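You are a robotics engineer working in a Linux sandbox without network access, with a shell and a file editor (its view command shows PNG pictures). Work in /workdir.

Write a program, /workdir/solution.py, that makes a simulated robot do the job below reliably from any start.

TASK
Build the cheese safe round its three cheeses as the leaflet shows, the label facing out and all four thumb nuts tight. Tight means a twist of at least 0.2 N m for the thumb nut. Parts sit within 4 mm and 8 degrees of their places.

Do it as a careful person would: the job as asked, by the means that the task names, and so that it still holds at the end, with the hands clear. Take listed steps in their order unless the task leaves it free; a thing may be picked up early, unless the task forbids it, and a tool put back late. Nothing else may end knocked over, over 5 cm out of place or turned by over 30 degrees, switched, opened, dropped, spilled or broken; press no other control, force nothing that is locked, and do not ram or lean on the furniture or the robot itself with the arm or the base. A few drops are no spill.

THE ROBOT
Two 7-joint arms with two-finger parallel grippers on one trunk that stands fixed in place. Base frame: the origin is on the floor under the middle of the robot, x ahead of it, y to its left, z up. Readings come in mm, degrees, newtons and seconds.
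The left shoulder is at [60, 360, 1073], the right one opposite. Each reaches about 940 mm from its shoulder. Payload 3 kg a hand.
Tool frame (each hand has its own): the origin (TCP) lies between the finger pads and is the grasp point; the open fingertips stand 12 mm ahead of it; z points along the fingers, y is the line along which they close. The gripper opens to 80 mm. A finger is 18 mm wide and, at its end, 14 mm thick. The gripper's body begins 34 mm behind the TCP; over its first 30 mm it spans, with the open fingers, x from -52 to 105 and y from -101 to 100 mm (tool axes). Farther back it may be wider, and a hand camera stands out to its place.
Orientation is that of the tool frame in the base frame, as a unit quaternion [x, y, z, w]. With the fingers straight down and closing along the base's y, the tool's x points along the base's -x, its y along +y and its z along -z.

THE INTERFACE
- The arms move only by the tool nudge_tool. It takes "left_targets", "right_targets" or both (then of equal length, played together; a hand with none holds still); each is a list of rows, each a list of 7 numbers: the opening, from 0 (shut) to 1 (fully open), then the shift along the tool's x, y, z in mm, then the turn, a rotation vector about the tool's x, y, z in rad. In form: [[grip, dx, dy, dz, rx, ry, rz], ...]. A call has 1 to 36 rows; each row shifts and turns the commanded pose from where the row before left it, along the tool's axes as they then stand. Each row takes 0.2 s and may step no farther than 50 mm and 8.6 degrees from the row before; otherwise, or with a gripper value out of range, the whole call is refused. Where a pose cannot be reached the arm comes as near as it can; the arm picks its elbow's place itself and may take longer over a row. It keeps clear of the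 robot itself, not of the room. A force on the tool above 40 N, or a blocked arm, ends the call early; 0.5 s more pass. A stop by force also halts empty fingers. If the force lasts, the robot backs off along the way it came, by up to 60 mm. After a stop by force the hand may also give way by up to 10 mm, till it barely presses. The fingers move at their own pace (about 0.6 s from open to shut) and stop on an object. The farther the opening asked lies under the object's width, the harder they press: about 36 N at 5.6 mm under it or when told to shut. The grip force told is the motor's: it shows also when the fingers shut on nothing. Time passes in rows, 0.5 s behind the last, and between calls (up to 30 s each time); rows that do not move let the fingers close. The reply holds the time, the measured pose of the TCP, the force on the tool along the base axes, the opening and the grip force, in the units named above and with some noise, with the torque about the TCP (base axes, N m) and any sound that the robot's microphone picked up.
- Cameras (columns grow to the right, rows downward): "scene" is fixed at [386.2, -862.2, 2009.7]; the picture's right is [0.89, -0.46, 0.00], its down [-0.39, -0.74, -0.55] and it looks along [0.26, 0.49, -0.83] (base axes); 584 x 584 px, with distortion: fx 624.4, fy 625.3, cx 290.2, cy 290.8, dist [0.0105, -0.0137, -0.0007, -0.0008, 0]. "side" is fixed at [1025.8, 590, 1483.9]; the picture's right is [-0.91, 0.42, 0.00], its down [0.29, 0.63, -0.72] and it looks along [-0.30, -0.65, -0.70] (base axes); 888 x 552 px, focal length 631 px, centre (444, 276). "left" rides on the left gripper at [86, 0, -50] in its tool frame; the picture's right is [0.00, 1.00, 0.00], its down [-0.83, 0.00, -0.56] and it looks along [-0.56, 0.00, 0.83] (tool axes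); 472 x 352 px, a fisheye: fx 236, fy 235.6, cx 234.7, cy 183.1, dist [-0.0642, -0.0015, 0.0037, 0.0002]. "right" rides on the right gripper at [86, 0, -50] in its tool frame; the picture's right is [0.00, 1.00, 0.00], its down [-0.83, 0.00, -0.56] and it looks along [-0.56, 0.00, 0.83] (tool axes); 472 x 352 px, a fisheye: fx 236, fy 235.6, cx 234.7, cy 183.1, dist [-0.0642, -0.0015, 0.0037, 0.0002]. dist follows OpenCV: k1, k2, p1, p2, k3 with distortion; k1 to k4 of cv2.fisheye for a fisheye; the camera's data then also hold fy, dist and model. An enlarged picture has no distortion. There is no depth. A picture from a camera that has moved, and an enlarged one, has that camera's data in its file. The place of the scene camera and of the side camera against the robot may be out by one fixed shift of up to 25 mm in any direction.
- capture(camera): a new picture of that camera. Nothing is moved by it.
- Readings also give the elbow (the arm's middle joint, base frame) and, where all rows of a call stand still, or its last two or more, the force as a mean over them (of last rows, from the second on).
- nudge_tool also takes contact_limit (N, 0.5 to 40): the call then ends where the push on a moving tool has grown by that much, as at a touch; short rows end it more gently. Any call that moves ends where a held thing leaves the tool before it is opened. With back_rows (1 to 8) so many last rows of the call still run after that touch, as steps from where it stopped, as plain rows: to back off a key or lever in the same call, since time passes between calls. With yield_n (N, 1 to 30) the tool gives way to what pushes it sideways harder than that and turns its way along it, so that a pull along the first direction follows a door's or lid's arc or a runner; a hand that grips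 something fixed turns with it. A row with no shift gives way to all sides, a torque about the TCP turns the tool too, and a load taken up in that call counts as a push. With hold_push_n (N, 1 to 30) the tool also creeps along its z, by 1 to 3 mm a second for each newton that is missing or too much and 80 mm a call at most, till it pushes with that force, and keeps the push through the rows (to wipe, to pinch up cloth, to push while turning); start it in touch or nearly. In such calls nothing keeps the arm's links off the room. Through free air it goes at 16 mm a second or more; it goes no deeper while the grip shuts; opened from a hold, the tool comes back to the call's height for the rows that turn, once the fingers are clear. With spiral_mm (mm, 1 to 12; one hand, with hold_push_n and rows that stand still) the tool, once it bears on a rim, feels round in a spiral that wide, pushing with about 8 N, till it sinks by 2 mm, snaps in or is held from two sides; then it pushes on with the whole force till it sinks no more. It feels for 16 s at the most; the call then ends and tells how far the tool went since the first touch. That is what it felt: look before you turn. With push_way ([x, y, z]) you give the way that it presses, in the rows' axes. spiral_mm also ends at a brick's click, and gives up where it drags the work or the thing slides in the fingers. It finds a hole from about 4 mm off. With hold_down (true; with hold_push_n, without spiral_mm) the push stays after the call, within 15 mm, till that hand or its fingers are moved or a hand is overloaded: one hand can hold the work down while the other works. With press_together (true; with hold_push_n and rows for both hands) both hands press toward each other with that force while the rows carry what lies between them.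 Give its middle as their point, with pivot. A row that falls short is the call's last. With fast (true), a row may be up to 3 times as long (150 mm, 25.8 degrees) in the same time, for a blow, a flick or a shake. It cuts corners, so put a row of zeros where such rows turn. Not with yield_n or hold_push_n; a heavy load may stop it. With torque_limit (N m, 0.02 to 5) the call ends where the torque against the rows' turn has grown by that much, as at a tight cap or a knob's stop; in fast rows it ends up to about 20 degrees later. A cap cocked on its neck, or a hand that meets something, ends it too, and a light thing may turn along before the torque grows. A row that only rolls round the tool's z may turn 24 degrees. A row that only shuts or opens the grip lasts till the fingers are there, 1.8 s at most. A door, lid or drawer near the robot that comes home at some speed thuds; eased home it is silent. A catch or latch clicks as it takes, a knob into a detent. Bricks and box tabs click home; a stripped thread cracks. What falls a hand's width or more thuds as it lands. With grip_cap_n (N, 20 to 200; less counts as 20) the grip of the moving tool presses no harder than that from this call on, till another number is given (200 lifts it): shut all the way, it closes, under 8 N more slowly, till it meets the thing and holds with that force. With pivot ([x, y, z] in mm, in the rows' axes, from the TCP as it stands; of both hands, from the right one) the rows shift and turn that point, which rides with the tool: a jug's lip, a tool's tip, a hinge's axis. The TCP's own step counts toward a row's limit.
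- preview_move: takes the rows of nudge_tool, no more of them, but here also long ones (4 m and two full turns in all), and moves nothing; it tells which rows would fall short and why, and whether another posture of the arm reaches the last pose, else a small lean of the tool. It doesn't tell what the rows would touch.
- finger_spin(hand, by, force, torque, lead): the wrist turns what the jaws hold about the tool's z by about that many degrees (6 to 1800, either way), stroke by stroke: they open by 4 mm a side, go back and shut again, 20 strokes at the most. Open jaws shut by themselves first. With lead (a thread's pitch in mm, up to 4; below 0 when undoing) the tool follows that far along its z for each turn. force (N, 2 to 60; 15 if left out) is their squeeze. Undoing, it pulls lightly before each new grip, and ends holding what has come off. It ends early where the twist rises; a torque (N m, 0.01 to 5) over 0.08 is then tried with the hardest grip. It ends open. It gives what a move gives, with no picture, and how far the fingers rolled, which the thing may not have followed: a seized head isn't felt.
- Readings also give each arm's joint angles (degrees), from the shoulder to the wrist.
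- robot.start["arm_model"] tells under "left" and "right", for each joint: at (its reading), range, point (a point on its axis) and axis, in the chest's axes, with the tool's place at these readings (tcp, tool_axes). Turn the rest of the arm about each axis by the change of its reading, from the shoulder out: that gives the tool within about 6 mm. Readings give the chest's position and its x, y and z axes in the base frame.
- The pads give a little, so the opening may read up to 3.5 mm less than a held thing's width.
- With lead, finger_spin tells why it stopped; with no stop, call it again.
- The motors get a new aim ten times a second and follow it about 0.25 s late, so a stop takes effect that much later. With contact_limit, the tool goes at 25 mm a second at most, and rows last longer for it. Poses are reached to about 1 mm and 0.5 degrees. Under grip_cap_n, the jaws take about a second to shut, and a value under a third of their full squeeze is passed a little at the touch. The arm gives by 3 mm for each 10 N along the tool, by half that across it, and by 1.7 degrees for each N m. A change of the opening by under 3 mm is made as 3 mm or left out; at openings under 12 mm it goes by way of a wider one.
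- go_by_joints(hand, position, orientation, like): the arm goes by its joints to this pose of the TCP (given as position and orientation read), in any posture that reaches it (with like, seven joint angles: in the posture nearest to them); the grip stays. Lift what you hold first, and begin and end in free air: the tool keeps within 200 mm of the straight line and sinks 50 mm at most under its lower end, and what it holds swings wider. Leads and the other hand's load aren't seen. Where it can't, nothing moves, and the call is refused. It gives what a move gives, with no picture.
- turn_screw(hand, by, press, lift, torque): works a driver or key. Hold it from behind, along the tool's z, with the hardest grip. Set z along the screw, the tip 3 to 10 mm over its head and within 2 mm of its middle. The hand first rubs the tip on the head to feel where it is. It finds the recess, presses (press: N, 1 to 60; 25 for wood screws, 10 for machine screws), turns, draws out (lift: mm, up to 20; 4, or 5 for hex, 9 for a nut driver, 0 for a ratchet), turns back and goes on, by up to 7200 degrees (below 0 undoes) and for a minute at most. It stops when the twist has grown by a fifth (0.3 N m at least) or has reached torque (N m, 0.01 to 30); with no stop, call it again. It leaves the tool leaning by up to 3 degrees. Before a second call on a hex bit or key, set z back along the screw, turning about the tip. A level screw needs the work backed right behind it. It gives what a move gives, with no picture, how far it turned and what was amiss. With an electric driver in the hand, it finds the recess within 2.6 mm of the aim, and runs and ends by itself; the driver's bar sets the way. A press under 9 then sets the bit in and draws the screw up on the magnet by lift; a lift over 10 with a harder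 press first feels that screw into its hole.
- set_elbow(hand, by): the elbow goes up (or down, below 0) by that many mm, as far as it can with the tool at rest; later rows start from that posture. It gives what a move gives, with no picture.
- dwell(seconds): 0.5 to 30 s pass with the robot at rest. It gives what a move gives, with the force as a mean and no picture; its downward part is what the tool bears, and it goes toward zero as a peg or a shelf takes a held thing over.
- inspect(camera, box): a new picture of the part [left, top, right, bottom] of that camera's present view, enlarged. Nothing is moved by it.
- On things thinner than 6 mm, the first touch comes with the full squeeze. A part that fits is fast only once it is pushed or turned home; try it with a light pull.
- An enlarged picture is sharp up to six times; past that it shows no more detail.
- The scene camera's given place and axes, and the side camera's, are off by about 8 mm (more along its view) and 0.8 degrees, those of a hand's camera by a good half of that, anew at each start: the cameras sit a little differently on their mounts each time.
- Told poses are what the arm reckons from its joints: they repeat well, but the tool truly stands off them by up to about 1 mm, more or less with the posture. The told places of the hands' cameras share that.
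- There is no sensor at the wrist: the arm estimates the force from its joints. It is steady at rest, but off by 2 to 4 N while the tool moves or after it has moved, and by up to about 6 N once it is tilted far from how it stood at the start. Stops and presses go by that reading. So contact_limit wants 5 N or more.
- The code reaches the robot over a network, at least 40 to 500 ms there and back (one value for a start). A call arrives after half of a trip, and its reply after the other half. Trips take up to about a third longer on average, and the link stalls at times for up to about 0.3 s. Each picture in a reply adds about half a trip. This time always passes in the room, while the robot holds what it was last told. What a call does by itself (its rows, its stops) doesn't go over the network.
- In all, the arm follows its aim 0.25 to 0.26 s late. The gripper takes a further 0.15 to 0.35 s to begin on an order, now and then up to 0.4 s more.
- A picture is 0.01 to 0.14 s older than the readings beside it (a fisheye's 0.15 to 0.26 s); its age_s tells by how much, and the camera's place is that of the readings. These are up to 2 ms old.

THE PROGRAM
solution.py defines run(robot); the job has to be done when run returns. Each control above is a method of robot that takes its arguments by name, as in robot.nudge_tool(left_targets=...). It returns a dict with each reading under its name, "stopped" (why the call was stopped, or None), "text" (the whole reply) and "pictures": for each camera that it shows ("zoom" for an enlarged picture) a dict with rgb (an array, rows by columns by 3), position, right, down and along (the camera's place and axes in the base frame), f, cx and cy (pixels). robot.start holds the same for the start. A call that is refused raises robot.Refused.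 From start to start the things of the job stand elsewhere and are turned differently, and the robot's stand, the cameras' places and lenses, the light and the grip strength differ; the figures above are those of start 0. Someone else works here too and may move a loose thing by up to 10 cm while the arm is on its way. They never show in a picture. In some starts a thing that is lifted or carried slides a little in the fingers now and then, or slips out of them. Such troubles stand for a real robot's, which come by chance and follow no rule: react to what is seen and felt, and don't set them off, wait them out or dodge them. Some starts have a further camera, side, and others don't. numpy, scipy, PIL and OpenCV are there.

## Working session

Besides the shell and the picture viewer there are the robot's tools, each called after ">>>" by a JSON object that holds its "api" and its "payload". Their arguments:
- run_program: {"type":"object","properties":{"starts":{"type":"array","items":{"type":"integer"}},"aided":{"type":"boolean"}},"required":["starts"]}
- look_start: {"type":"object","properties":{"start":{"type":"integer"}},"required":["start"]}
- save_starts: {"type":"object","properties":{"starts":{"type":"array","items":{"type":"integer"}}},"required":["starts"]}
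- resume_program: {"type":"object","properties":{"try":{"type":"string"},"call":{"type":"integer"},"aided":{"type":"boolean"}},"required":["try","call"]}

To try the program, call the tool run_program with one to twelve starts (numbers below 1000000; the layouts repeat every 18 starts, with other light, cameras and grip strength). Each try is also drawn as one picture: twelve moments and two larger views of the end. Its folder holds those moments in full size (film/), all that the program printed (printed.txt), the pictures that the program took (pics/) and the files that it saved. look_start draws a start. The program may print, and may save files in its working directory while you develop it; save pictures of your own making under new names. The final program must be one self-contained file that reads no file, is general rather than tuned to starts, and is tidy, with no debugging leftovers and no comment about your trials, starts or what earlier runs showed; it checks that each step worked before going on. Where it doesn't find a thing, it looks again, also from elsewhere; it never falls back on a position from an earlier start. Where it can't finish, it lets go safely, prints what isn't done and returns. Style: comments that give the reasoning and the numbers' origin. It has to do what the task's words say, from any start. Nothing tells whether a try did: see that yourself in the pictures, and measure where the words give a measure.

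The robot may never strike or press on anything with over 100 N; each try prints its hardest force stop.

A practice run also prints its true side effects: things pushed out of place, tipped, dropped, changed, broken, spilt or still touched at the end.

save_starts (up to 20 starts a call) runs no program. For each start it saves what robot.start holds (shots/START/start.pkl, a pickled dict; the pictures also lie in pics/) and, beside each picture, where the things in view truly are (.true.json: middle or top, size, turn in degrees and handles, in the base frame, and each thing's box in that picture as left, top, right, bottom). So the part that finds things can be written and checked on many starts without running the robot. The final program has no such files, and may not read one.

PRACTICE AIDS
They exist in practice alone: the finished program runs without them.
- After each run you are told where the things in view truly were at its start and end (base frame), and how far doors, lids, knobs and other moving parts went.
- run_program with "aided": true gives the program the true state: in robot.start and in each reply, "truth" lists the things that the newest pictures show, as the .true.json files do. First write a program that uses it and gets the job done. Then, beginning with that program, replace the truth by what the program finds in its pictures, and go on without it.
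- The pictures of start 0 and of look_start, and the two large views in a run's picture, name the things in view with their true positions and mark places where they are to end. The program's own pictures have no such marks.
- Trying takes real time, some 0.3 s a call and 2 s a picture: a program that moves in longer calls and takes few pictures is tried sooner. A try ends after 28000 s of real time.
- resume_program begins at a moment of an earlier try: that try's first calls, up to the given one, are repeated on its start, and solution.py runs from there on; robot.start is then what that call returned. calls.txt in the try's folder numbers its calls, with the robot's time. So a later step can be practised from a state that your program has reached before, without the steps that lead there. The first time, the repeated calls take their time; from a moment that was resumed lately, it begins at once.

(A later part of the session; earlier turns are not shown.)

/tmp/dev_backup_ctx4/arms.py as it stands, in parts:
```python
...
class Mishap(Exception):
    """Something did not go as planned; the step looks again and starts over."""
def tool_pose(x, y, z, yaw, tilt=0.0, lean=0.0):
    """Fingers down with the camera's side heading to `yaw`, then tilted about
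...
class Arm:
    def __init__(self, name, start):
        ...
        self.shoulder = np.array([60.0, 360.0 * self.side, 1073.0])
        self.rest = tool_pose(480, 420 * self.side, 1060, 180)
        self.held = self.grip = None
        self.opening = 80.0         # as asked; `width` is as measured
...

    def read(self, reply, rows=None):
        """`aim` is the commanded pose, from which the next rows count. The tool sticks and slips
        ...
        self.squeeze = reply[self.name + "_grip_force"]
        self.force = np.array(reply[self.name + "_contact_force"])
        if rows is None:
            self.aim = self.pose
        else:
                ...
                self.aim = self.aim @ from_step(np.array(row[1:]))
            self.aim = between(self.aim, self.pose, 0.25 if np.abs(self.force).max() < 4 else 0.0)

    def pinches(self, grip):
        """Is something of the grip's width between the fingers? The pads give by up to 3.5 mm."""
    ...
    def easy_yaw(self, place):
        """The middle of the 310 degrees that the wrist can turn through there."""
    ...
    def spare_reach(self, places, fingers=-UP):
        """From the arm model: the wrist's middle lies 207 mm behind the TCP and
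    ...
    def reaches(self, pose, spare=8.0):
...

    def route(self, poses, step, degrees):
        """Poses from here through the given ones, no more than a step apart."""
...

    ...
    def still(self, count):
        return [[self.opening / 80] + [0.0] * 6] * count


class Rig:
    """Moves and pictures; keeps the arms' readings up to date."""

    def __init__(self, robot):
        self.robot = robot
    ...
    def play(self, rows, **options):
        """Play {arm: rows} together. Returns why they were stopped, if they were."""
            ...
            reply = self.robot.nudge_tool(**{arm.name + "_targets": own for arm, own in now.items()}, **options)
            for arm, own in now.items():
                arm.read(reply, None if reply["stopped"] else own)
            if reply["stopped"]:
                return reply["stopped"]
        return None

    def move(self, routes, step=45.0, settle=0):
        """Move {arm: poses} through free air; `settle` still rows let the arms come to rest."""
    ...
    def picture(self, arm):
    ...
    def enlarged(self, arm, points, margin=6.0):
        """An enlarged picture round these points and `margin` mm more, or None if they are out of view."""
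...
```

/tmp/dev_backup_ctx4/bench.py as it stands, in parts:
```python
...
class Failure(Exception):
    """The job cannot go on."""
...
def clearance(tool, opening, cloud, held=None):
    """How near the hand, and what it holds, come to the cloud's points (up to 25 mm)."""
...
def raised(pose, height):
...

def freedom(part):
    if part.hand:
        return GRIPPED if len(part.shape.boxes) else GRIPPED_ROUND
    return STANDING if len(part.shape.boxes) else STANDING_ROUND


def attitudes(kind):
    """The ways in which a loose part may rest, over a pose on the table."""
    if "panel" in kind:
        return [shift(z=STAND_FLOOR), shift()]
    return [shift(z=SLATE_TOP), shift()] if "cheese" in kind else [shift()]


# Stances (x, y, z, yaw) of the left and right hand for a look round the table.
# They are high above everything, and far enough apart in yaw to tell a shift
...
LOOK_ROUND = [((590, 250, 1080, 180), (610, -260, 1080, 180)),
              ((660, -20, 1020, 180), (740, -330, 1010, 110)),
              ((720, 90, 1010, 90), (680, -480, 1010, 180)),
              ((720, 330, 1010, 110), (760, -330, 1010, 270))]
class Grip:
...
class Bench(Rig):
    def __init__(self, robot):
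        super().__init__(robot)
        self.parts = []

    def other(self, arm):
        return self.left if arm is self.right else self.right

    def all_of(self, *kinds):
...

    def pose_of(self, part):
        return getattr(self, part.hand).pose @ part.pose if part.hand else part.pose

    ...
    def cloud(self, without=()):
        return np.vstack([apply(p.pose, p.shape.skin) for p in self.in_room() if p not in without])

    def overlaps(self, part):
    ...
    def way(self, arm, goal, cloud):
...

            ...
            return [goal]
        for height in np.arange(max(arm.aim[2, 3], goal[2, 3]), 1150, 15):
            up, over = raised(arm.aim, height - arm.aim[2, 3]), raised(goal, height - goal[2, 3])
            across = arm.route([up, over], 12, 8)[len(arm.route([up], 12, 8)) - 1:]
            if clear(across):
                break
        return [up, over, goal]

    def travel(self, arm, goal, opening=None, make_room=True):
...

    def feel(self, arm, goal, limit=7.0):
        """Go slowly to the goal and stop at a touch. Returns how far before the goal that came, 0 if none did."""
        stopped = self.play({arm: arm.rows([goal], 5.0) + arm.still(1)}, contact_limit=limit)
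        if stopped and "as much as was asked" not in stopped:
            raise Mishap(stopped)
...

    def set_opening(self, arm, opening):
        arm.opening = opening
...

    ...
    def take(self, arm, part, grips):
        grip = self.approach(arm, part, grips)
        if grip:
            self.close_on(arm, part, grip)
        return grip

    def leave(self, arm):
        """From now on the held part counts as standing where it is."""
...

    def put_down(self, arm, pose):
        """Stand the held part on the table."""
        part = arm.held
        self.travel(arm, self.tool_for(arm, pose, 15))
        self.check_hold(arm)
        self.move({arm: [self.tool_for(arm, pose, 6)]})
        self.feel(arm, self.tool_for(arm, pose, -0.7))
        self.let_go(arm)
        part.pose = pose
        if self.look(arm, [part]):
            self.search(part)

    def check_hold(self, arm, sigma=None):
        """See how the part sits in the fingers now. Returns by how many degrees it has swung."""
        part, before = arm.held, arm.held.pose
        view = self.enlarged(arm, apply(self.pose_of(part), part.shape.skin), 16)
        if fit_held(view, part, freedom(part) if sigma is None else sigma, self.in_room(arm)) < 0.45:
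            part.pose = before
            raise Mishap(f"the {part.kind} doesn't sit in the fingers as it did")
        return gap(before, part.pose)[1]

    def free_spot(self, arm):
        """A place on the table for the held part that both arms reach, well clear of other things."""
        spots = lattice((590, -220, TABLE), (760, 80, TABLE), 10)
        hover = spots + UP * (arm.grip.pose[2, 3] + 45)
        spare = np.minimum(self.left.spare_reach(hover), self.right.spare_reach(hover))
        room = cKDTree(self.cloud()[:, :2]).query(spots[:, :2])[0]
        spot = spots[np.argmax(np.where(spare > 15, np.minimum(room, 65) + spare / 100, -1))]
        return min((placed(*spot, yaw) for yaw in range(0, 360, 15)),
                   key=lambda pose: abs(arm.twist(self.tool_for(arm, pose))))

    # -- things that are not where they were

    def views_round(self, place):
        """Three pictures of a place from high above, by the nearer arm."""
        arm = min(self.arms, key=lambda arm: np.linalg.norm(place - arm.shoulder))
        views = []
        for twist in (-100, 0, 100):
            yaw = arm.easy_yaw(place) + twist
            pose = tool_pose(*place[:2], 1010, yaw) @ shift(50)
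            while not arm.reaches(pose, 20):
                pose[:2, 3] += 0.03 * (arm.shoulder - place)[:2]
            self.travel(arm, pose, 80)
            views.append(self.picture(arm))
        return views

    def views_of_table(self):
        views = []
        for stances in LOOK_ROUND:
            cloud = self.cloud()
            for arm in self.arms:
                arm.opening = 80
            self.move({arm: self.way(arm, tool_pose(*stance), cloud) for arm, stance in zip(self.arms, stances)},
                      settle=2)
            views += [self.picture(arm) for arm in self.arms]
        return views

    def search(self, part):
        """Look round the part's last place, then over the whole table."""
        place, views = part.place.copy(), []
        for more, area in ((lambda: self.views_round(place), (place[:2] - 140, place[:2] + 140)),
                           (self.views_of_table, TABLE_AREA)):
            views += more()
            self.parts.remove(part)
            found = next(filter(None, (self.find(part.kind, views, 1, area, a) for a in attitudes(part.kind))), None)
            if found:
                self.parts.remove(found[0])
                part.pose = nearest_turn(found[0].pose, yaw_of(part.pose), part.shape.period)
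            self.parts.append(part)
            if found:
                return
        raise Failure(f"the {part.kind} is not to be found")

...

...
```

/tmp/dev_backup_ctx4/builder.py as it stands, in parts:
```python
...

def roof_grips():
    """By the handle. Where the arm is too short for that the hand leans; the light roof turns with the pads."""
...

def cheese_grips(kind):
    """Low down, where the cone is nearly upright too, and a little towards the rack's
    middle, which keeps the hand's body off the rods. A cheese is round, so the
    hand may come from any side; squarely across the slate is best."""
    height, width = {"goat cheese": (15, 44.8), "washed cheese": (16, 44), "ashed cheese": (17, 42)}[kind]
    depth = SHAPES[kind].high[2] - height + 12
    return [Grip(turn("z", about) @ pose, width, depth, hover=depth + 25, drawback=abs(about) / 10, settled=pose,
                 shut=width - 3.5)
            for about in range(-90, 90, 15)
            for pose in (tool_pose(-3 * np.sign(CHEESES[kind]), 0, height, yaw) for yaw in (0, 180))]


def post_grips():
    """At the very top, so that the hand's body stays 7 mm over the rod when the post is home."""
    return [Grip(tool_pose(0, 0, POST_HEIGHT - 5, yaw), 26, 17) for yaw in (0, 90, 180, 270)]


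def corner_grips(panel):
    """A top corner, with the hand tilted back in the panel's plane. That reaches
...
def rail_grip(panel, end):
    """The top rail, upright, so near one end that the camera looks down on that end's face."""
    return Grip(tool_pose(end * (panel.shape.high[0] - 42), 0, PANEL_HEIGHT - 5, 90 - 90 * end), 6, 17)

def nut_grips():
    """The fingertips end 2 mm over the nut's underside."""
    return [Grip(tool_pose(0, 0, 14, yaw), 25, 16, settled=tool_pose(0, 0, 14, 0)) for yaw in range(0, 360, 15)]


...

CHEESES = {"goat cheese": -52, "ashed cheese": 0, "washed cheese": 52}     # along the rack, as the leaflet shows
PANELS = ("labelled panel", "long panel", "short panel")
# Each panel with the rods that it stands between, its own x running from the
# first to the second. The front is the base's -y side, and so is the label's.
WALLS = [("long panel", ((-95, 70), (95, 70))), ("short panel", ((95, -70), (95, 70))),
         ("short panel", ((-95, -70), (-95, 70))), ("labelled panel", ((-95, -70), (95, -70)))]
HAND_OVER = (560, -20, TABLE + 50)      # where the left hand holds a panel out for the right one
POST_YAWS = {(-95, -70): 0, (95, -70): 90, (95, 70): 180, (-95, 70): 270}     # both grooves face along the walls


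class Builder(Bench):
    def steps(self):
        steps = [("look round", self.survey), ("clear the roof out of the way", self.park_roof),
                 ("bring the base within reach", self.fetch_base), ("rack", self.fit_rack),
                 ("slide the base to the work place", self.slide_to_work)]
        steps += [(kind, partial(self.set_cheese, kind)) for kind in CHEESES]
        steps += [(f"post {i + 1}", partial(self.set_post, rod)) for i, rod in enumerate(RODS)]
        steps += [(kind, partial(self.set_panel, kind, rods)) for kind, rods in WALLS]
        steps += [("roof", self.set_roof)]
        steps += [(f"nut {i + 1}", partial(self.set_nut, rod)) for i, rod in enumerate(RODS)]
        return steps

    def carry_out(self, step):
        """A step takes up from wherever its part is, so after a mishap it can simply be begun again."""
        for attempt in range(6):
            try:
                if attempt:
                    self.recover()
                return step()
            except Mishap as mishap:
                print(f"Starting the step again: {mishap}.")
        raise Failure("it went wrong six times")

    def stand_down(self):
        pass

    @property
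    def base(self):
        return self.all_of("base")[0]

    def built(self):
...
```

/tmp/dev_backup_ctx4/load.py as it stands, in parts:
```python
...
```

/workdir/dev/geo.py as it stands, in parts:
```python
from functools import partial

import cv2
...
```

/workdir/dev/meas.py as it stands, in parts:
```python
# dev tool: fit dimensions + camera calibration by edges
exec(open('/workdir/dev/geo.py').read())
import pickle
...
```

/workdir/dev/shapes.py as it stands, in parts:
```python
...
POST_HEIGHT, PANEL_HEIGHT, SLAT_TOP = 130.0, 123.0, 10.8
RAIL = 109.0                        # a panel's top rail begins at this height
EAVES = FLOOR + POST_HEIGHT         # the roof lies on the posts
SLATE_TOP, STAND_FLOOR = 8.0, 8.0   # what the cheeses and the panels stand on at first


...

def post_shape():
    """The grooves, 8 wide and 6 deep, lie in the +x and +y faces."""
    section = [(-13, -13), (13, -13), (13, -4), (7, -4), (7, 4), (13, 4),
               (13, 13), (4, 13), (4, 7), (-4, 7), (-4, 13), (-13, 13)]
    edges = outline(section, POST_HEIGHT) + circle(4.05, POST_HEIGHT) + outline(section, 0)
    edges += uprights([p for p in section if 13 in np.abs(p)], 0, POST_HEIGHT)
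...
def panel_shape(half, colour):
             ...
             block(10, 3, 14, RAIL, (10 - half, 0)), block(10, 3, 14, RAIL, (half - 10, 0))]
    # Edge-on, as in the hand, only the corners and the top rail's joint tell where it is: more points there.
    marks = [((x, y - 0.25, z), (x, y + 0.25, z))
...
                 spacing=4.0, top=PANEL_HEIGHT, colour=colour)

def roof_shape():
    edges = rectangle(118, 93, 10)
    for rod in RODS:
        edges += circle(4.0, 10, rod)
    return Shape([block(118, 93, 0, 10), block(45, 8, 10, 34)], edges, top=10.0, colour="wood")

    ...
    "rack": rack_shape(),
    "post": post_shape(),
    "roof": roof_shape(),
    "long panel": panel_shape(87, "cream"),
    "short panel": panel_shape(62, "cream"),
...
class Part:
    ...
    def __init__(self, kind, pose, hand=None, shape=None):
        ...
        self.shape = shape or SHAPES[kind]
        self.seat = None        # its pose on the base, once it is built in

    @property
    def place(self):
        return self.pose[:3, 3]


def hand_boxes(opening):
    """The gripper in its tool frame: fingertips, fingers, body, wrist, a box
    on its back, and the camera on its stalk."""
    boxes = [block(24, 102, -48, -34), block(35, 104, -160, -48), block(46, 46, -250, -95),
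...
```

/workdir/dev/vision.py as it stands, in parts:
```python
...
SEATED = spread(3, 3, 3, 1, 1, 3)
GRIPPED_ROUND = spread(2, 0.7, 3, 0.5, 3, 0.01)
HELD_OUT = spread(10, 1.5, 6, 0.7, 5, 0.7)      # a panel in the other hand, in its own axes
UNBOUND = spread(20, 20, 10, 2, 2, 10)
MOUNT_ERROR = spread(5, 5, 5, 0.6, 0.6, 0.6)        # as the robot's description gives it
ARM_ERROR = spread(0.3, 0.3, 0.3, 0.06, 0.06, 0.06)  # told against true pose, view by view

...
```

```bash
cd /workdir; python3 - <<'E'
def sub(path, pairs):
    s=open(path).read()
    for a,b in pairs:
        assert s.count(a)==1,(path,a,s.count(a))
        s=s.replace(a,b)
    open(path,'w').write(s)

sub('dev/shapes.py',[
('''def post_shape():
    """The grooves, 8 wide and 6 deep, lie in the +x and +y faces."""
    section = [(-13, -13), (13, -13), (13, -4), (7, -4), (7, 4), (13, 4),
               (13, 13), (4, 13), (4, 7), (-4, 7), (-4, 13), (-13, 13)]
''','''def post_section(half=13, groove=4):
    """The grooves, 8 wide and 6 deep, lie in the +x and +y faces."""
    return [(-half, -half), (half, -half), (half, -groove), (GROOVE, -groove), (GROOVE, groove), (half, groove),
            (half, half), (groove, half), (groove, GROOVE), (-groove, GROOVE), (-groove, half), (-half, half)]


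def post_top_shape():
    """Only the top face, with its eased edges: among the walls the rest of a post misleads more than it tells."""
    return Shape([block(13, 13, -1, 0)], outline(post_section(12.85, 4.1), 0) + circle(4.1, 0), spacing=1.2)


def post_shape():
    section = post_section()
'''),
('RAIL = 109.0 ','GROOVE = 7.0                        # from a post\'s middle to the floor of a groove\nRAIL = 109.0 '),
('''    # Edge-on, as in the hand, only the corners and the top rail's joint tell where it is: more points there.
    marks = [((x, y - 0.25, z), (x, y + 0.25, z))
             for x in (-half, half) for z in (0, RAIL, PANEL_HEIGHT) for y in np.linspace(-1.8, 1.8, 7)]
    return Shape(boxes, block_edges(half, 3, 0, PANEL_HEIGHT) + marks, face_edges=block_edges(half - 20, 3, 14, RAIL),
''','''    # Seen edge-on, only the corners and the top rail's joint tell how high it is: more points there.
    marks = [((x, y - 0.25, z), (x, y + 0.25, z))
             for x in (-half, half) for z in (0, RAIL, PANEL_HEIGHT) for y in np.linspace(-1.8, 1.8, 7)]
    edges = block_edges(half, 3.2, 0, PANEL_HEIGHT)     # the bright wood bleeds over its edges by 0.2 mm
    return Shape(boxes, edges + marks, face_edges=block_edges(half - 20, 3, 14, RAIL),
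'''),
('''    "post": post_shape(),
''','''    "post": post_shape(),
    "post top": post_top_shape(),
'''),
('''        self.seat = None        # its pose on the base, once it is built in
''','''        self.home = None        # where it last stood on the table, once it has been taken
        self.seat = None        # its pose on the base, once it is built in
'''),
])

sub('dev/vision.py',[
('''GRIPPED_ROUND = spread(2, 0.7, 3, 0.5, 3, 0.01)
''','''GRIPPED_ROUND = spread(2, 0.7, 3, 0.5, 3, 0.01)
SUNK = spread(0.01, 0.7, 3, 0.01, 0.01, 0.01)   # of a nut the fingers leave too little in view to tell more
ACROSS_PADS = spread(0.01, 0.7, 0.01, 0.8, 0.01, 0.5)
IN_SOCKET = spread(3, 3, 0.5, 0.1, 0.1, 2)
'''),
])
s=open('dev/vision.py').read()
s+='''

def label_side(view, panel):
    """The sign of y on the panel's labelled face. The label, 60 mm long, is white on the blue
    top rail, so on its face the rail's middle is at least half as red again as its ends."""
    pose = view.seen_pose(panel)
    side = np.sign(inverse(pose)[1, 3])
    middle, ends = (view.colours(to_pixels(view.lens, apply(pose, points))[None])[0, :, 0].mean()
                    for xs in (range(-24, 25, 3), (-46, -42, -38, 38, 42, 46))
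                    for points in [[(x, 3 * side, RAIL + z) for x in xs for z in (4, 7, 10)]])
    return side if middle > 1.5 * ends else -side
'''
open('dev/vision.py','w').write(s)

sub('dev/arms.py',[
('''        self.rest = tool_pose(480, 420 * self.side, 1060, 180)
''','''        # Out of the other arm's way, and 600 mm from the shoulder: at about 520 the upper arm stands upright,
        # where the first and third joints lose their hold on each other.
        self.rest = tool_pose(640, 470, 1020, 180) if name == "left" else tool_pose(630, -540, 1020, 180)
'''),
('''        self.force = np.array(reply[self.name + "_contact_force"])
''','''        self.force = np.array(reply[self.name + "_contact_force"])
        self.joints = reply[self.name + "_joint angles"]
'''),
('self.pose, 0.25 if','self.pose, 0.6 if'),
('''    def route(self, poses, step, degrees):''','''    def within_reach(self, pose, spare=4.0):
        """The pose, drawn level towards the shoulder as far as need be."""
        inward = (self.shoulder - pose[:3, 3]) * (1, 1, 0)
        poses = (frame(share * inward) @ pose for share in np.arange(0, 0.6, 0.004))
        return next((p for p in poses if self.spare_reach(p[:3, 3], p[:3, 2]) >= spare), pose)

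    def climb(self, pose, height):
        """Poses from this one up to a height, straight up as far as the arm is long enough."""
        rise = max(height - pose[2, 3], 0)
        return [pose] + [self.within_reach(shift(z=z) @ pose) for z in np.linspace(0, rise, int(rise / 44 + 1.99))[1:]]

    def route(self, poses, step, degrees):'''),
('''        return [[self.opening / 80] + [0.0] * 6] * count
''','''        return [[self.opening / 80] + [0.0] * 6] * count

    def roll(self, degrees, step=23.9):
        """Rows that only roll about the fingers, clockwise from above; they may be 24 degrees long."""
        count = max(1, int(np.ceil(abs(degrees) / step)))
        return [[self.opening / 80] + [0.0] * 5 + [float(np.radians(degrees / count))]] * count
'''),
('''            for arm, own in now.items():
                arm.read(reply, None if reply["stopped"] else own)
            if reply["stopped"]:
                return reply["stopped"]
''','''            stopped = reply["stopped"] or next((key for key in reply if "out of reach" in key), None)
            for arm, own in now.items():
                arm.read(reply, None if stopped else own)
            if stopped:
                return stopped
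'''),
])
E
python3 - <<'E'
exec(open('/workdir/dev/load.py').read())
import glob
keys={}
for d in sorted(glob.glob('/workdir/runs/01[23]_*')):
    for n,kw,r in load_record(d):
        if isinstance(r,dict):
            for k,v in r.items():
                if k.split('_')[0] not in('left','right','chest') and k not in('pictures','text','clock','stopped') and 'chest' not in k: keys.setdefault((n,k),[]).append(v)
for k,v in keys.items(): print(k,len(v),str(v[0])[:150], '|', str(v[-1])[:100])
E
```

```text
('start', 'arm_model') 12 {'left': {'at': [4.69, -4.2, 6.93, 129.73, 0.63, 54.44, 11.33], 'range': [[-164.0, 164.0], [-99.0, 99.0], [-164.0, 164.0], [6.0, 174.0], [-164.0, 164. | {'left': {'at': [6.48, 7.71, 4.92, 112.88, -0.78, 59.48, 11.75], 'range': [[-164.0, 164.0], [-99.0, 
('nudge_tool', "left joints allow a turn about the tool's z of") 399 [220.0, -100.0] | [210.0, -170.0]
('nudge_tool', "right joints allow a turn about the tool's z of") 1513 [100.0, -210.0] | [30.0, -330.0]
('capture', 'taken') 171  | 
('inspect', '3.00 times; it has an f, cx and cy of its own') 7  | 
('inspect', '2.42 times; it has an f, cx and cy of its own') 5  | 
('inspect', '2.18 times; it has an f, cx and cy of its own') 2  | 
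('inspect', '3.01 times; it has an f, cx and cy of its own') 6  | 
('inspect', '2.22 times; it has an f, cx and cy of its own') 2  | 
('inspect', '2.43 times; it has an f, cx and cy of its own') 2  | 
('inspect', '2.99 times; it has an f, cx and cy of its own') 4  | 
('inspect', '0.77 times; it has an f, cx and cy of its own') 6  | 
('inspect', '0.47 times; it has an f, cx and cy of its own') 40  | 
('inspect', '1.22 times; it has an f, cx and cy of its own') 5  | 
('inspect', '0.82 times; it has an f, cx and cy of its own') 3  | 
('inspect', '0.64 times; it has an f, cx and cy of its own') 4  | 
('inspect', '1.24 times; it has an f, cx and cy of its own') 4  | 
('inspect', '1.18 times; it has an f, cx and cy of its own') 2  | 
('inspect', '0.65 times; it has an f, cx and cy of its own') 2  | 
('inspect', '3.19 times; it has an f, cx and cy of its own') 3  | 
('inspect', '1.40 times; it has an f, cx and cy of its own') 2  | 
('inspect', '3.24 times; it has an f, cx and cy of its own') 2  | 
('inspect', '1.21 times; it has an f, cx and cy of its own') 3  | 
('inspect', '3.18 times; it has an f, cx and cy of its own') 3  | 
('inspect', '4.62 times; it has an f, cx and cy of its own') 1  | 
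('inspect', '3.15 times; it has an f, cx and cy of its own') 1  | 
('inspect', '1.27 times; it has an f, cx and cy of its own') 5  | 
('inspect', '3.21 times; it has an f, cx and cy of its own') 2  | 
('inspect', '1.63 times; it has an f, cx and cy of its own') 3  | 
('inspect', '1.78 times; it has an f, cx and cy of its own') 2  | 
('inspect', '1.64 times; it has an f, cx and cy of its own') 12  | 
('nudge_tool', 'stopped in row 3 (right hand)') 67 the force on the tool changed by as much as was asked; the commanded pose now lies on the row's line, as far along as the tool got | the force on the tool changed by as much as was asked; the commanded pose now lies on the row's line
('inspect', '1.65 times; it has an f, cx and cy of its own') 31  | 
('inspect', '1.66 times; it has an f, cx and cy of its own') 10  | 
('inspect', '1.67 times; it has an f, cx and cy of its own') 6  | 
('inspect', '1.79 times; it has an f, cx and cy of its own') 5  | 
('inspect', '3.08 times; it has an f, cx and cy of its own') 15  | 
('inspect', '2.87 times; it has an f, cx and cy of its own') 2  | 
('inspect', '1.51 times; it has an f, cx and cy of its own') 1  | 
('inspect', '2.85 times; it has an f, cx and cy of its own') 4  | 
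('inspect', '3.02 times; it has an f, cx and cy of its own') 3  | 
('inspect', '1.49 times; it has an f, cx and cy of its own') 2  | 
('inspect', '1.52 times; it has an f, cx and cy of its own') 2  | 
('inspect', '2.98 times; it has an f, cx and cy of its own') 10  | 
('inspect', '2.95 times; it has an f, cx and cy of its own') 5  | 
('inspect', '1.68 times; it has an f, cx and cy of its own') 9  | 
('inspect', '1.69 times; it has an f, cx and cy of its own') 13  | 
('inspect', '1.83 times; it has an f, cx and cy of its own') 2  | 
('nudge_tool', 'stopped in row 4 (right hand)') 8 the force on the tool changed by as much as was asked; the commanded pose now lies on the row's line, as far along as the tool got | the force on the tool changed by as much as was asked; the commanded pose now lies on the row's line
('inspect', '1.70 times; it has an f, cx and cy of its own') 4  | 
('inspect', '1.71 times; it has an f, cx and cy of its own') 10  | 
('inspect', '1.85 times; it has an f, cx and cy of its own') 2  | 
('inspect', '3.35 times; it has an f, cx and cy of its own') 1  | 
('inspect', '2.89 times; it has an f, cx and cy of its own') 2  | 
('inspect', '1.53 times; it has an f, cx and cy of its own') 1  | 
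('inspect', '1.50 times; it has an f, cx and cy of its own') 1  | 
('inspect', '2.23 times; it has an f, cx and cy of its own') 2  | 
('inspect', '1.37 times; it has an f, cx and cy of its own') 12  | 
('inspect', '1.31 times; it has an f, cx and cy of its own') 4  | 
('inspect', '5.35 times; it has an f, cx and cy of its own') 2  | 
('inspect', '4.30 times; it has an f, cx and cy of its own') 1  | 
('inspect', '1.36 times; it has an f, cx and cy of its own') 14  | 
('inspect', '1.44 times; it has an f, cx and cy of its own') 3  | 
('inspect', '1.89 times; it has an f, cx and cy of its own') 3  | 
('inspect', '2.79 times; it has an f, cx and cy of its own') 3  | 
('inspect', '1.86 times; it has an f, cx and cy of its own') 2  | 
('inspect', '1.38 times; it has an f, cx and cy of its own') 20  | 
('inspect', '1.26 times; it has an f, cx and cy of its own') 5  | 
('inspect', '5.62 times; it has an f, cx and cy of its own') 4  | 
('inspect', '4.28 times; it has an f, cx and cy of its own') 2  | 
('inspect', '1.88 times; it has an f, cx and cy of its own') 1  | 
('inspect', '1.28 times; it has an f, cx and cy of its own') 4  | 
('inspect', '1.32 times; it has an f, cx and cy of its own') 6  | 
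('inspect', '1.29 times; it has an f, cx and cy of its own') 9  | 
('inspect', '1.33 times; it has an f, cx and cy of its own') 20  | 
('inspect', '1.57 times; it has an f, cx and cy of its own') 3  | 
('inspect', '1.82 times; it has an f, cx and cy of its own') 8  | 
('inspect', '3.84 times; it has an f, cx and cy of its own') 1  | 
('inspect', '5.72 times; it has an f, cx and cy of its own') 4  | 
('nudge_tool', 'stops so far') 233 1, the hardest at 40 N | 1, the hardest at 40 N
('inspect', '1.39 times; it has an f, cx and cy of its own') 4  | 
('inspect', '3.88 times; it has an f, cx and cy of its own') 4  | 
('inspect', '3.89 times; it has an f, cx and cy of its own') 1  | 
('inspect', '1.81 times; it has an f, cx and cy of its own') 11  | 
('inspect', '3.64 times; it has an f, cx and cy of its own') 1  | 
('inspect', '5.67 times; it has an f, cx and cy of its own') 3  | 
('nudge_tool', 'stopped in row 2 (right hand)') 7 the force on the tool changed by as much as was asked; the commanded pose now lies on the row's line, as far along as the tool got | the force on the tool changed by as much as was asked; the commanded pose now lies on the row's line
('nudge_tool', 'stopped in row 23 (right hand)') 3 the force on the tool changed by as much as was asked; the commanded pose now lies on the row's line, as far along as the tool got | the force on the tool changed by as much as was asked; the commanded pose now lies on the row's line
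('inspect', '1.34 times; it has an f, cx and cy of its own') 18  | 
('inspect', '5.69 times; it has an f, cx and cy of its own') 3  | 
('nudge_tool', 'stopped in row 24 (right hand)') 8 the force on the tool changed by as much as was asked; the commanded pose now lies on the row's line, as far along as the tool got | the force on the tool changed by as much as was asked; the commanded pose now lies on the row's line
('inspect', '2.77 times; it has an f, cx and cy of its own') 5  | 
('inspect', '2.40 times; it has an f, cx and cy of its own') 4  | 
('inspect', '2.05 times; it has an f, cx and cy of its own') 1  | 
('inspect', '2.83 times; it has an f, cx and cy of its own') 2  | 
('inspect', '2.47 times; it has an f, cx and cy of its own') 3  | 
('inspect', '3.23 times; it has an f, cx and cy of its own') 3  | 
('inspect', '0.80 times; it has an f, cx and cy of its own') 5  | 
('inspect', '1.23 times; it has an f, cx and cy of its own') 3  | 
('inspect', '0.95 times; it has an f, cx and cy of its own') 1  | 
('inspect', '0.67 times; it has an f, cx and cy of its own') 1  | 
('inspect', '3.28 times; it has an f, cx and cy of its own') 5  | 
('inspect', '3.25 times; it has an f, cx and cy of its own') 3  | 
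('inspect', '1.16 times; it has an f, cx and cy of its own') 1  | 
('inspect', '1.13 times; it has an f, cx and cy of its own') 1  | 
('inspect', '3.10 times; it has an f, cx and cy of its own') 2  | 
('inspect', '1.73 times; it has an f, cx and cy of its own') 8  | 
('inspect', '1.72 times; it has an f, cx and cy of its own') 4  | 
('inspect', '3.07 times; it has an f, cx and cy of its own') 3  | 
('inspect', '2.93 times; it has an f, cx and cy of its own') 4  | 
('inspect', '1.60 times; it has an f, cx and cy of its own') 4  | 
('inspect', '2.96 times; it has an f, cx and cy of its own') 6  | 
('inspect', '3.12 times; it has an f, cx and cy of its own') 2  | 
('inspect', '1.76 times; it has an f, cx and cy of its own') 8  | 
('inspect', '1.74 times; it has an f, cx and cy of its own') 5  | 
('inspect', '1.75 times; it has an f, cx and cy of its own') 4  | 
('inspect', '1.62 times; it has an f, cx and cy of its own') 2  | 
('inspect', '3.16 times; it has an f, cx and cy of its own') 2  | 
('inspect', '3.09 times; it has an f, cx and cy of its own') 3  | 
('inspect', '2.25 times; it has an f, cx and cy of its own') 1  | 
('inspect', '4.19 times; it has an f, cx and cy of its own') 2  | 
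('inspect', '5.41 times; it has an f, cx and cy of its own') 2  | 
('inspect', '1.35 times; it has an f, cx and cy of its own') 6  | 
('nudge_tool', 'stopped in row 5 (right hand)') 1 the force on the tool changed by as much as was asked; the commanded pose now lies on the row's line, as far along as the tool got | the force on the tool changed by as much as was asked; the commanded pose now lies on the row's line
('inspect', '1.45 times; it has an f, cx and cy of its own') 7  | 
('inspect', '4.58 times; it has an f, cx and cy of its own') 1  | 
('inspect', '5.15 times; it has an f, cx and cy of its own') 1  | 
('inspect', '1.46 times; it has an f, cx and cy of its own') 1  | 
('inspect', '1.47 times; it has an f, cx and cy of its own') 2  | 
('inspect', '1.48 times; it has an f, cx and cy of its own') 4  | 
('inspect', '1.96 times; it has an f, cx and cy of its own') 1  | 
('inspect', '1.90 times; it has an f, cx and cy of its own') 2  | 
('inspect', '1.25 times; it has an f, cx and cy of its own') 1  | 
('inspect', '2.34 times; it has an f, cx and cy of its own') 2  | 
('inspect', '2.70 times; it has an f, cx and cy of its own') 1  | 
('inspect', '2.54 times; it has an f, cx and cy of its own') 1  | 
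('inspect', '2.97 times; it has an f, cx and cy of its own') 3  | 
('inspect', '0.61 times; it has an f, cx and cy of its own') 4  | 
('inspect', '0.60 times; it has an f, cx and cy of its own') 2  | 
('inspect', '1.20 times; it has an f, cx and cy of its own') 6  | 
('inspect', '0.66 times; it has an f, cx and cy of its own') 3  | 
('inspect', '2.88 times; it has an f, cx and cy of its own') 3  | 
('inspect', '1.14 times; it has an f, cx and cy of its own') 1  | 
('inspect', '1.02 times; it has an f, cx and cy of its own') 1  | 
('inspect', '1.03 times; it has an f, cx and cy of its own') 2  | 
('inspect', '3.17 times; it has an f, cx and cy of its own') 1  | 
('inspect', '3.03 times; it has an f, cx and cy of its own') 5  | 
('inspect', '3.05 times; it has an f, cx and cy of its own') 4  | 
('inspect', '1.55 times; it has an f, cx and cy of its own') 1  | 
('inspect', '1.56 times; it has an f, cx and cy of its own') 2  | 
('inspect', '2.20 times; it has an f, cx and cy of its own') 2  | 
('inspect', '4.25 times; it has an f, cx and cy of its own') 1  | 
('inspect', '2.02 times; it has an f, cx and cy of its own') 1  | 
('inspect', '4.31 times; it has an f, cx and cy of its own') 2  | 
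('inspect', '5.68 times; it has an f, cx and cy of its own') 2  | 
('inspect', '1.30 times; it has an f, cx and cy of its own') 6  | 
('inspect', '2.01 times; it has an f, cx and cy of its own') 3  | 
('inspect', '2.78 times; it has an f, cx and cy of its own') 1  | 
('inspect', '1.87 times; it has an f, cx and cy of its own') 1  | 
('inspect', '4.12 times; it has an f, cx and cy of its own') 1  | 
('inspect', '5.56 times; it has an f, cx and cy of its own') 2  | 
('inspect', '1.97 times; it has an f, cx and cy of its own') 1  | 
('inspect', '1.80 times; it has an f, cx and cy of its own') 1  | 
('inspect', '4.16 times; it has an f, cx and cy of its own') 2  | 
('inspect', '1.15 times; it has an f, cx and cy of its own') 1  | 
('inspect', '4.60 times; it has an f, cx and cy of its own') 1  | 
('inspect', '2.37 times; it has an f, cx and cy of its own') 2  | 
('inspect', '5.60 times; it has an f, cx and cy of its own') 3  | 
('finger_spin', 'heard') 3 thud | thud
('finger_spin', 'fingers rolled') 15 220.0 | 0.0
('finger_spin', 'strokes') 15 2 | 0
('inspect', '4.64 times; it has an f, cx and cy of its own') 1  | 
('inspect', '5.48 times; it has an f, cx and cy of its own') 1  | 
('inspect', '4.42 times; it has an f, cx and cy of its own') 3  | 
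('inspect', '4.73 times; it has an f, cx and cy of its own') 1  | 
('inspect', '2.41 times; it has an f, cx and cy of its own') 1  | 
('inspect', '2.45 times; it has an f, cx and cy of its own') 1  | 
('inspect', '5.65 times; it has an f, cx and cy of its own') 1  | 
('inspect', '4.77 times; it has an f, cx and cy of its own') 2  | 
('inspect', '5.40 times; it has an f, cx and cy of its own') 1  | 
('inspect', '4.98 times; it has an f, cx and cy of its own') 2  | 
('inspect', '4.99 times; it has an f, cx and cy of its own') 1  | 
('inspect', '5.04 times; it has an f, cx and cy of its own') 3  | 
('inspect', '4.66 times; it has an f, cx and cy of its own') 1  | 
('inspect', '2.36 times; it has an f, cx and cy of its own') 2  | 
('inspect', '2.44 times; it has an f, cx and cy of its own') 2  | 
('inspect', '4.88 times; it has an f, cx and cy of its own') 1  | 
('inspect', '5.44 times; it has an f, cx and cy of its own') 1  | 
('inspect', '4.61 times; it has an f, cx and cy of its own') 1  | 
('inspect', '2.86 times; it has an f, cx and cy of its own') 3  | 
('inspect', '2.92 times; it has an f, cx and cy of its own') 4  | 
('inspect', '2.46 times; it has an f, cx and cy of its own') 2  | 
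('inspect', '2.24 times; it has an f, cx and cy of its own') 1  | 
('inspect', '2.51 times; it has an f, cx and cy of its own') 1  | 
('inspect', '3.13 times; it has an f, cx and cy of its own') 1  | 
('inspect', '1.19 times; it has an f, cx and cy of its own') 2  | 
('inspect', '0.79 times; it has an f, cx and cy of its own') 6  | 
('inspect', '0.88 times; it has an f, cx and cy of its own') 2  | 
('inspect', '2.91 times; it has an f, cx and cy of its own') 1  | 
('inspect', '2.71 times; it has an f, cx and cy of its own') 1  | 
('inspect', '0.99 times; it has an f, cx and cy of its own') 1  | 
('inspect', '0.92 times; it has an f, cx and cy of its own') 1  | 
('inspect', '2.75 times; it has an f, cx and cy of its own') 1  | 
('inspect', '4.32 times; it has an f, cx and cy of its own') 1  | 
('inspect', '2.80 times; it has an f, cx and cy of its own') 2  | 
('inspect', '2.82 times; it has an f, cx and cy of its own') 1  | 
('inspect', '2.84 times; it has an f, cx and cy of its own') 1  | 
('nudge_tool', 'right hand out of reach, approached as far as the arm can') 6 row 4 (row 4: the arm is stretched; short by 11.0 mm and 0.0 degrees) | row 1 (row 1: the arm is stretched; short by 28.0 mm and 7.0 degrees)
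('inspect', '2.19 times; it has an f, cx and cy of its own') 1  | 
('inspect', '2.69 times; it has an f, cx and cy of its own') 1  | 
('inspect', '0.59 times; it has an f, cx and cy of its own') 1  | 
('inspect', '0.75 times; it has an f, cx and cy of its own') 1  | 
('inspect', '1.06 times; it has an f, cx and cy of its own') 1  | 
('inspect', '1.11 times; it has an f, cx and cy of its own') 1  | 
('inspect', '3.04 times; it has an f, cx and cy of its own') 3  | 
('inspect', '1.59 times; it has an f, cx and cy of its own') 8  | 
('inspect', '1.58 times; it has an f, cx and cy of its own') 5  | 
('inspect', '0.87 times; it has an f, cx and cy of its own') 1  | 
('inspect', '2.14 times; it has an f, cx and cy of its own') 1  | 
('inspect', '5.38 times; it has an f, cx and cy of its own') 1  | 
('inspect', '2.00 times; it has an f, cx and cy of its own') 1  | 
('inspect', '2.68 times; it has an f, cx and cy of its own') 1  | 
('inspect', '5.63 times; it has an f, cx and cy of its own') 1  | 
('inspect', '4.09 times; it has an f, cx and cy of its own') 2  | 
('inspect', '1.77 times; it has an f, cx and cy of its own') 1  | 
('inspect', '2.73 times; it has an f, cx and cy of its own') 1  | 
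('inspect', '1.84 times; it has an f, cx and cy of its own') 1  | 
('inspect', '3.95 times; it has an f, cx and cy of its own') 1  | 
('inspect', '5.61 times; it has an f, cx and cy of its own') 2  | 
('inspect', '4.15 times; it has an f, cx and cy of its own') 1  | 
('inspect', '2.39 times; it has an f, cx and cy of its own') 2  | 
('inspect', '2.06 times; it has an f, cx and cy of its own') 1  | 
('inspect', '2.48 times; it has an f, cx and cy of its own') 3  | 
('inspect', '0.78 times; it has an f, cx and cy of its own') 3  | 
('inspect', '3.26 times; it has an f, cx and cy of its own') 1  | 
('inspect', '4.69 times; it has an f, cx and cy of its own') 1  | 
('inspect', '3.06 times; it has an f, cx and cy of its own') 5  | 
('inspect', '0.86 times; it has an f, cx and cy of its own') 1  | 
('inspect', '2.28 times; it has an f, cx and cy of its own') 1  | 
('inspect', '4.34 times; it has an f, cx and cy of its own') 3  | 
('inspect', '5.64 times; it has an f, cx and cy of its own') 1  | 
('inspect', '4.43 times; it has an f, cx and cy of its own') 2  | 
('nudge_tool', 'stopped in row 19 (right hand)') 1 the force on the tool changed by as much as was asked; the commanded pose now lies on the row's line, as far along as the tool got | the force on the tool changed by as much as was asked; the commanded pose now lies on the row's line
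('inspect', '4.36 times; it has an f, cx and cy of its own') 1  | 
('inspect', '5.58 times; it has an f, cx and cy of its own') 1  | 
('inspect', '4.51 times; it has an f, cx and cy of its own') 1  | 
('inspect', '5.17 times; it has an f, cx and cy of its own') 2  | 
('inspect', '5.22 times; it has an f, cx and cy of its own') 2  | 
('inspect', '4.17 times; it has an f, cx and cy of its own') 2  | 
('inspect', '5.70 times; it has an f, cx and cy of its own') 3  | 
('inspect', '5.71 times; it has an f, cx and cy of its own') 1  | 
('inspect', '3.33 times; it has an f, cx and cy of its own') 2  | 
('nudge_tool', 'heard') 1 thud | thud
('inspect', '3.60 times; it has an f, cx and cy of its own') 3  | 
('inspect', '2.04 times; it has an f, cx and cy of its own') 2  | 
('inspect', '2.81 times; it has an f, cx and cy of its own') 14  | 
('inspect', '4.75 times; it has an f, cx and cy of its own') 1  | 
('inspect', '5.21 times; it has an f, cx and cy of its own') 2  | 
('nudge_tool', 'stopped in row 6 (right hand)') 1 the force on the tool changed by as much as was asked; the commanded pose now lies on the row's line, as far along as the tool got | the force on the tool changed by as much as was asked; the commanded pose now lies on the row's line
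('inspect', '3.11 times; it has an f, cx and cy of its own') 1  | 
('inspect', '4.82 times; it has an f, cx and cy of its own') 2  | 
('inspect', '4.41 times; it has an f, cx and cy of its own') 1  | 
('inspect', '4.83 times; it has an f, cx and cy of its own') 1  | 
('inspect', '2.33 times; it has an f, cx and cy of its own') 1  | 
('inspect', '2.17 times; it has an f, cx and cy of its own') 1  | 
('inspect', '2.67 times; it has an f, cx and cy of its own') 1  | 
('inspect', '4.96 times; it has an f, cx and cy of its own') 1  | 
('inspect', '4.59 times; it has an f, cx and cy of its own') 1  | 
('inspect', '4.91 times; it has an f, cx and cy of its own') 2  | 
('inspect', '5.74 times; it has an f, cx and cy of its own') 1  | 
('inspect', '5.76 times; it has an f, cx and cy of its own') 2  | 
('inspect', '5.75 times; it has an f, cx and cy of its own') 1  | 
('inspect', '3.29 times; it has an f, cx and cy of its own') 1  | 
('nudge_tool', 'stopped in row 20 (right hand)') 1 the force on the tool passed its limit at 40 N (the readings are from after the stop); the commanded pose is now the measured one | the force on the tool passed its limit at 40 N (the readings are from after the stop); the commanded
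('inspect', '2.38 times; it has an f, cx and cy of its own') 1  | 
('inspect', '5.29 times; it has an f, cx and cy of its own') 2  | 
('inspect', '4.92 times; it has an f, cx and cy of its own') 1  | 
('inspect', '5.23 times; it has an f, cx and cy of its own') 1  | 
('inspect', '5.73 times; it has an f, cx and cy of its own') 4  | 
('inspect', '3.45 times; it has an f, cx and cy of its own') 13  | 
```

```bash
cd /workdir; python3 - <<'E'
def sub(path, pairs):
    s=open(path).read()
    for a,b in pairs:
        assert s.count(a)==1,(path,a,s.count(a))
        s=s.replace(a,b)
    open(path,'w').write(s)
def cut(path,a,b,new):
    s=open(path).read(); i=s.index(a); j=s.index(b,i) if b else len(s)
    open(path,'w').write(s[:i]+new+s[j:])
B='dev/bench.py'
cut(B,'def freedom(part):','# Stances (x','''def freedom(part):
    if part.hand:
        return GRIPPED if len(part.shape.boxes) else SUNK if part.kind == "nut" else GRIPPED_ROUND
    return STANDING if len(part.shape.boxes) else STANDING_ROUND


def attitudes(part):
    """The ways in which a part may rest, over a pose on the table: as high as it was, or on what else may bear it."""
    kind, now = part.kind, part.place[2] - TABLE
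    others = [STAND_FLOOR] if "panel" in kind else [SLATE_TOP] if "cheese" in kind else []
    return [shift(z=now)] + [shift(z=height) for height in [0, *others] if abs(height - now) > 2]


''')
sub(B,[
('''        self.parts = []

    def other''','''        self.parts = []
        self.in_work = None     # the part that was taken last

    def other'''),
('''    def pose_of(self, part):''','''    @property
    def base(self):
        return self.all_of("base")[0]

    def built(self):
        return [part for part in self.parts if part.seat is not None]

    def pose_of(self, part):'''),
('''        return np.vstack([apply(p.pose, p.shape.skin) for p in self.in_room() if p not in without])
''','''        """Points on all that stands free; the one on the floor is there for an empty table."""
        return np.vstack([np.zeros(3)] + [apply(p.pose, p.shape.skin) for p in self.in_room() if p not in without])
'''),
('''        for height in np.arange(max(arm.aim[2, 3], goal[2, 3]), 1150, 15):
            up, over = raised(arm.aim, height - arm.aim[2, 3]), raised(goal, height - goal[2, 3])
            across = arm.route([up, over], 12, 8)[len(arm.route([up], 12, 8)) - 1:]
            if clear(across):
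                break
        return [up, over, goal]
''','''        for height in max(arm.aim[2, 3], goal[2, 3]) + np.arange(0, 330, 15):
            up, down = arm.climb(arm.aim, height), arm.climb(goal, height)[::-1]
            if height > 1130 or clear(arm.route([up[-1], down[0]], 12, 8)[len(arm.route([up[-1]], 12, 8)) - 1:]):
                break
        return up[1:] + down
'''),
('''    def feel(self, arm, goal, limit=7.0):
        """Go slowly to the goal and stop at a touch. Returns how far before the goal that came, 0 if none did."""
        stopped = self.play({arm: arm.rows([goal], 5.0) + arm.still(1)}, contact_limit=limit)
''','''    def feel(self, arm, goal, limit=7.0, step=5.0):
        """Go slowly to the goal and stop at a touch. Returns how far before the goal that came, 0 if none did.
        The stop comes 0.25 s late, which adds about 4 N for each mm of a step: short steps where a touch is likely."""
        stopped = self.play({arm: arm.rows([goal], step) + arm.still(1)}, contact_limit=limit)
'''),
('''    def set_opening(self, arm, opening):''','''    def ease_posture(self, arm):
        """Passing near the upright, the upper arm winds up bit by bit; unwind it before a joint meets its end."""
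        if abs(arm.joints[2]) > 45 and not arm.held:
            self.travel(arm, arm.rest)
            goal = arm.within_reach(raised(arm.rest, 40))
            try:
                arm.read(self.robot.go_by_joints(
                    hand=arm.name, position=goal[:3, 3].tolist(), like=[-15, 12, 0, 113, 0, 55, -15],
                    orientation=Rotation.from_matrix(goal[:3, :3]).as_quat().tolist()))
            except self.robot.Refused:
                print(f"The {arm.name} arm keeps its posture.")

    def set_opening(self, arm, opening):'''),
('''        if grip:
            self.close_on(arm, part, grip)
        return grip
''','''        if grip:
            self.in_work, part.home = part, part.pose if part.home is None else part.home
            self.close_on(arm, part, grip)
        return grip
'''),
])
cut(B,'    def put_down(self','    def free_spot','''    def put_down(self, arm, pose):
        """Stand the held part on the table."""
        part = arm.held
        self.travel(arm, self.tool_for(arm, pose, 25))
        self.check_hold(arm)
        self.move({arm: [self.tool_for(arm, pose, 5)]})
        self.feel(arm, self.tool_for(arm, pose, -0.7), step=2.0)
        self.let_go(arm)
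        part.pose = part.home = pose
        if self.look(arm, [part]):
            self.search(part)

    def view_of_held(self, arm):
        return self.enlarged(arm, apply(self.pose_of(arm.held), arm.held.shape.skin), 16)

    def check_hold(self, arm, sigma=None):
        """See how the part sits in the fingers now. Returns by how many degrees it has swung."""
        part, before = arm.held, arm.held.pose
        if fit_held(self.view_of_held(arm), part, freedom(part) if sigma is None else sigma, self.in_room(arm)) < 0.45:
            part.pose = before
            raise Mishap(f"the {part.kind} doesn't sit in the fingers as it did")
        return gap(before, part.pose)[1]

    def against_table(self, arm, tool):
        """The pose nearest to this one from which the camera sees bare table behind the held
        part's foot: wood doesn't show against wood. The lines of sight lean by 27 degrees."""
        backdrop = apply(tool, lattice((-140, -30, 0), (0, 30, 0), 20))[:, :2]
        things = cKDTree(self.cloud()[:, :2])
        for offset in sorted(lattice((-200, -200), (260, 400), 20), key=np.linalg.norm):
            pose, points = shift(*offset) @ tool, backdrop + offset
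            if ((points > TABLE_AREA[0]) & (points < TABLE_AREA[1])).all() and things.query(points)[0].min() > 18 \\
                    and arm.reaches(pose, 15) and np.linalg.norm(pose[:3, 3] - arm.shoulder) > 580:
                return pose
        return tool

''')
cut(B,'    # -- things that are not where they were',None,'''    # -- things that are not where they were

    def lookout(self, arm, pose):
        """A place to look from: higher with a load, and with an empty hand wide open, so that it hides least."""
        if not arm.held:
            arm.opening = 80.0
        return arm.within_reach(raised(pose, 60 if arm.held else 0), 20)

    def views_round(self, place):
        """Three pictures of a place from high above, by the nearer arm."""
        arm = min(self.arms, key=lambda arm: np.linalg.norm(place - arm.shoulder))
        views = []
        for twist in (-100, 0, 100):
            self.travel(arm, self.lookout(arm, tool_pose(*place[:2], 1010, arm.easy_yaw(place) + twist) @ shift(50)))
            views.append(self.picture(arm))
        return views

    def look_from(self, stances):
        cloud = self.cloud()
        self.move({arm: self.way(arm, self.lookout(arm, tool_pose(*stance)), cloud)
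                   for arm, stance in zip(self.arms, stances)}, settle=2)
        return [self.picture(arm) for arm in self.arms]

    def views_of_table(self):
        return [view for stances in LOOK_ROUND for view in self.look_from(stances)]

    def search(self, part):
        """Look round the part's last place, then over the whole table."""
        place, views, known = part.place.copy(), [], self.parts
        safe = [self.base, *self.built()]
        gone = safe if part in safe else [part]     # these are no longer known to be in the way
        for more, area in ((lambda: self.views_round(place), (place[:2] - 140, place[:2] + 140)),
                           (self.views_of_table, TABLE_AREA)):
            views += more()
            self.parts = [other for other in known if other not in gone]
            found = next(filter(None, (self.find(part.kind, views, 1, area, a) for a in attitudes(part))), None)
            self.parts = known
            if found:
                part.pose = nearest_turn(found[0].pose, yaw_of(part.pose), part.shape.period)
                return
        raise Failure(f"the {part.kind} is not to be found")

    def withdraw(self, arm):
        """Rise gently until the hand and its load are clear of everything."""
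        cloud, height = self.cloud(), 0
        while height < 200 and clearance(raised(arm.aim, height), arm.opening, cloud, arm.held) < 12:
            height += 5
        for _ in range(3 if height else 0):
            goal = arm.within_reach(raised(arm.aim, height))
            height = self.feel(arm, goal, limit=12.0)
            if height < 3:
                return

    def recover(self):
        """After a mishap: get clear, and look for whatever has left the fingers."""
        self.play({arm: arm.still(2) for arm in self.arms})
        lost = []
        for arm in self.arms:
            if arm.held and not arm.pinches(arm.grip):
                lost.append(arm.held)
                self.leave(arm)
                lost[-1].pose = placed(*lost[-1].place[:2], TABLE, yaw_of(lost[-1].pose))
            if not arm.held and arm.grip and arm.opening < arm.grip.opening:
                self.set_opening(arm, arm.grip.opening)
            self.withdraw(arm)
        for part in lost:
            self.search(part)

    def stand_down(self):
        """Put back whatever is still held, by feel, and take the hands away."""
        for arm in self.arms:
            with suppress(Mishap, self.robot.Refused):
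                if arm.held:
                    self.withdraw(arm)
                    spot = arm.held.home
                    if not arm.reaches(self.tool_for(arm, spot)):
                        spot = self.free_spot(arm)
                    self.travel(arm, self.tool_for(arm, spot, 35), make_room=False)
                    self.feel(arm, self.tool_for(arm, spot, -10), step=2.0)
                    self.leave(arm)
                self.set_opening(arm, max(arm.opening, arm.width + 13 if arm.squeeze > 2 else 0))
                self.withdraw(arm)
                self.travel(arm, arm.rest, make_room=False)
''')
sub('dev/geo.py',[("from functools import partial\n","from contextlib import suppress\nfrom functools import partial\n")])

U='dev/builder.py'
cut(U,'def cheese_grips(kind):','def corner_grips','''def cheese_grips(kind):
    """Low down, where the cone is nearly upright too, and a little towards the rack's
    middle, which keeps the hand's body off the rods. A cheese is round, so the
    hand may come from any side; squarely across the slate is best."""
    height, width = {"goat cheese": (15, 44.8), "washed cheese": (16, 44), "ashed cheese": (17, 42)}[kind]
    depth = SHAPES[kind].high[2] - height + 12
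    return [Grip(turn("z", about) @ tool_pose(-3 * np.sign(CHEESES[kind]), 0, height, yaw), width, depth,
                 hover=depth + 25, drawback=abs(about) / 10, shut=width - 3.5)
            for about in range(-90, 90, 15) for yaw in (0, 180)]


def post_grips():
    """At the very top, so that the hand's body stays 4 mm over the rod when the post is home."""
    return [Grip(tool_pose(0, 0, POST_HEIGHT - 8, yaw), 26, 20) for yaw in (0, 90, 180, 270)]


''')
sub(U,[
('PANEL_HEIGHT - 5, 90 - 90 * end), 6, 17)','PANEL_HEIGHT - 8, 90 - 90 * end), 6, 20)'),
('''    """The fingertips end 2 mm over the nut's underside."""
    return [Grip(tool_pose(0, 0, 14, yaw), 25, 16, settled=tool_pose(0, 0, 14, 0)) for yaw in range(0, 360, 15)]
''','''    """The fingertips end 3 mm over the nut's underside. It has no front, so its own x is taken along the tool's."""
    return [Grip(tool_pose(0, 0, NUT_HOLD, yaw), 25, 15, settled=tool_pose(0, 0, NUT_HOLD, 0))
            for yaw in range(0, 360, 15)]
'''),
('''def roof_grips():''','''NUT_HOLD = 15.0     # the TCP's height over a nut's underside


def roof_grips():'''),
])
cut(U,'CHEESES = {"goat',None,'''CHEESES = {"goat cheese": -52, "ashed cheese": 0, "washed cheese": 52}     # along the rack, as the leaflet shows
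PANELS = ("labelled panel", "long panel", "short panel")
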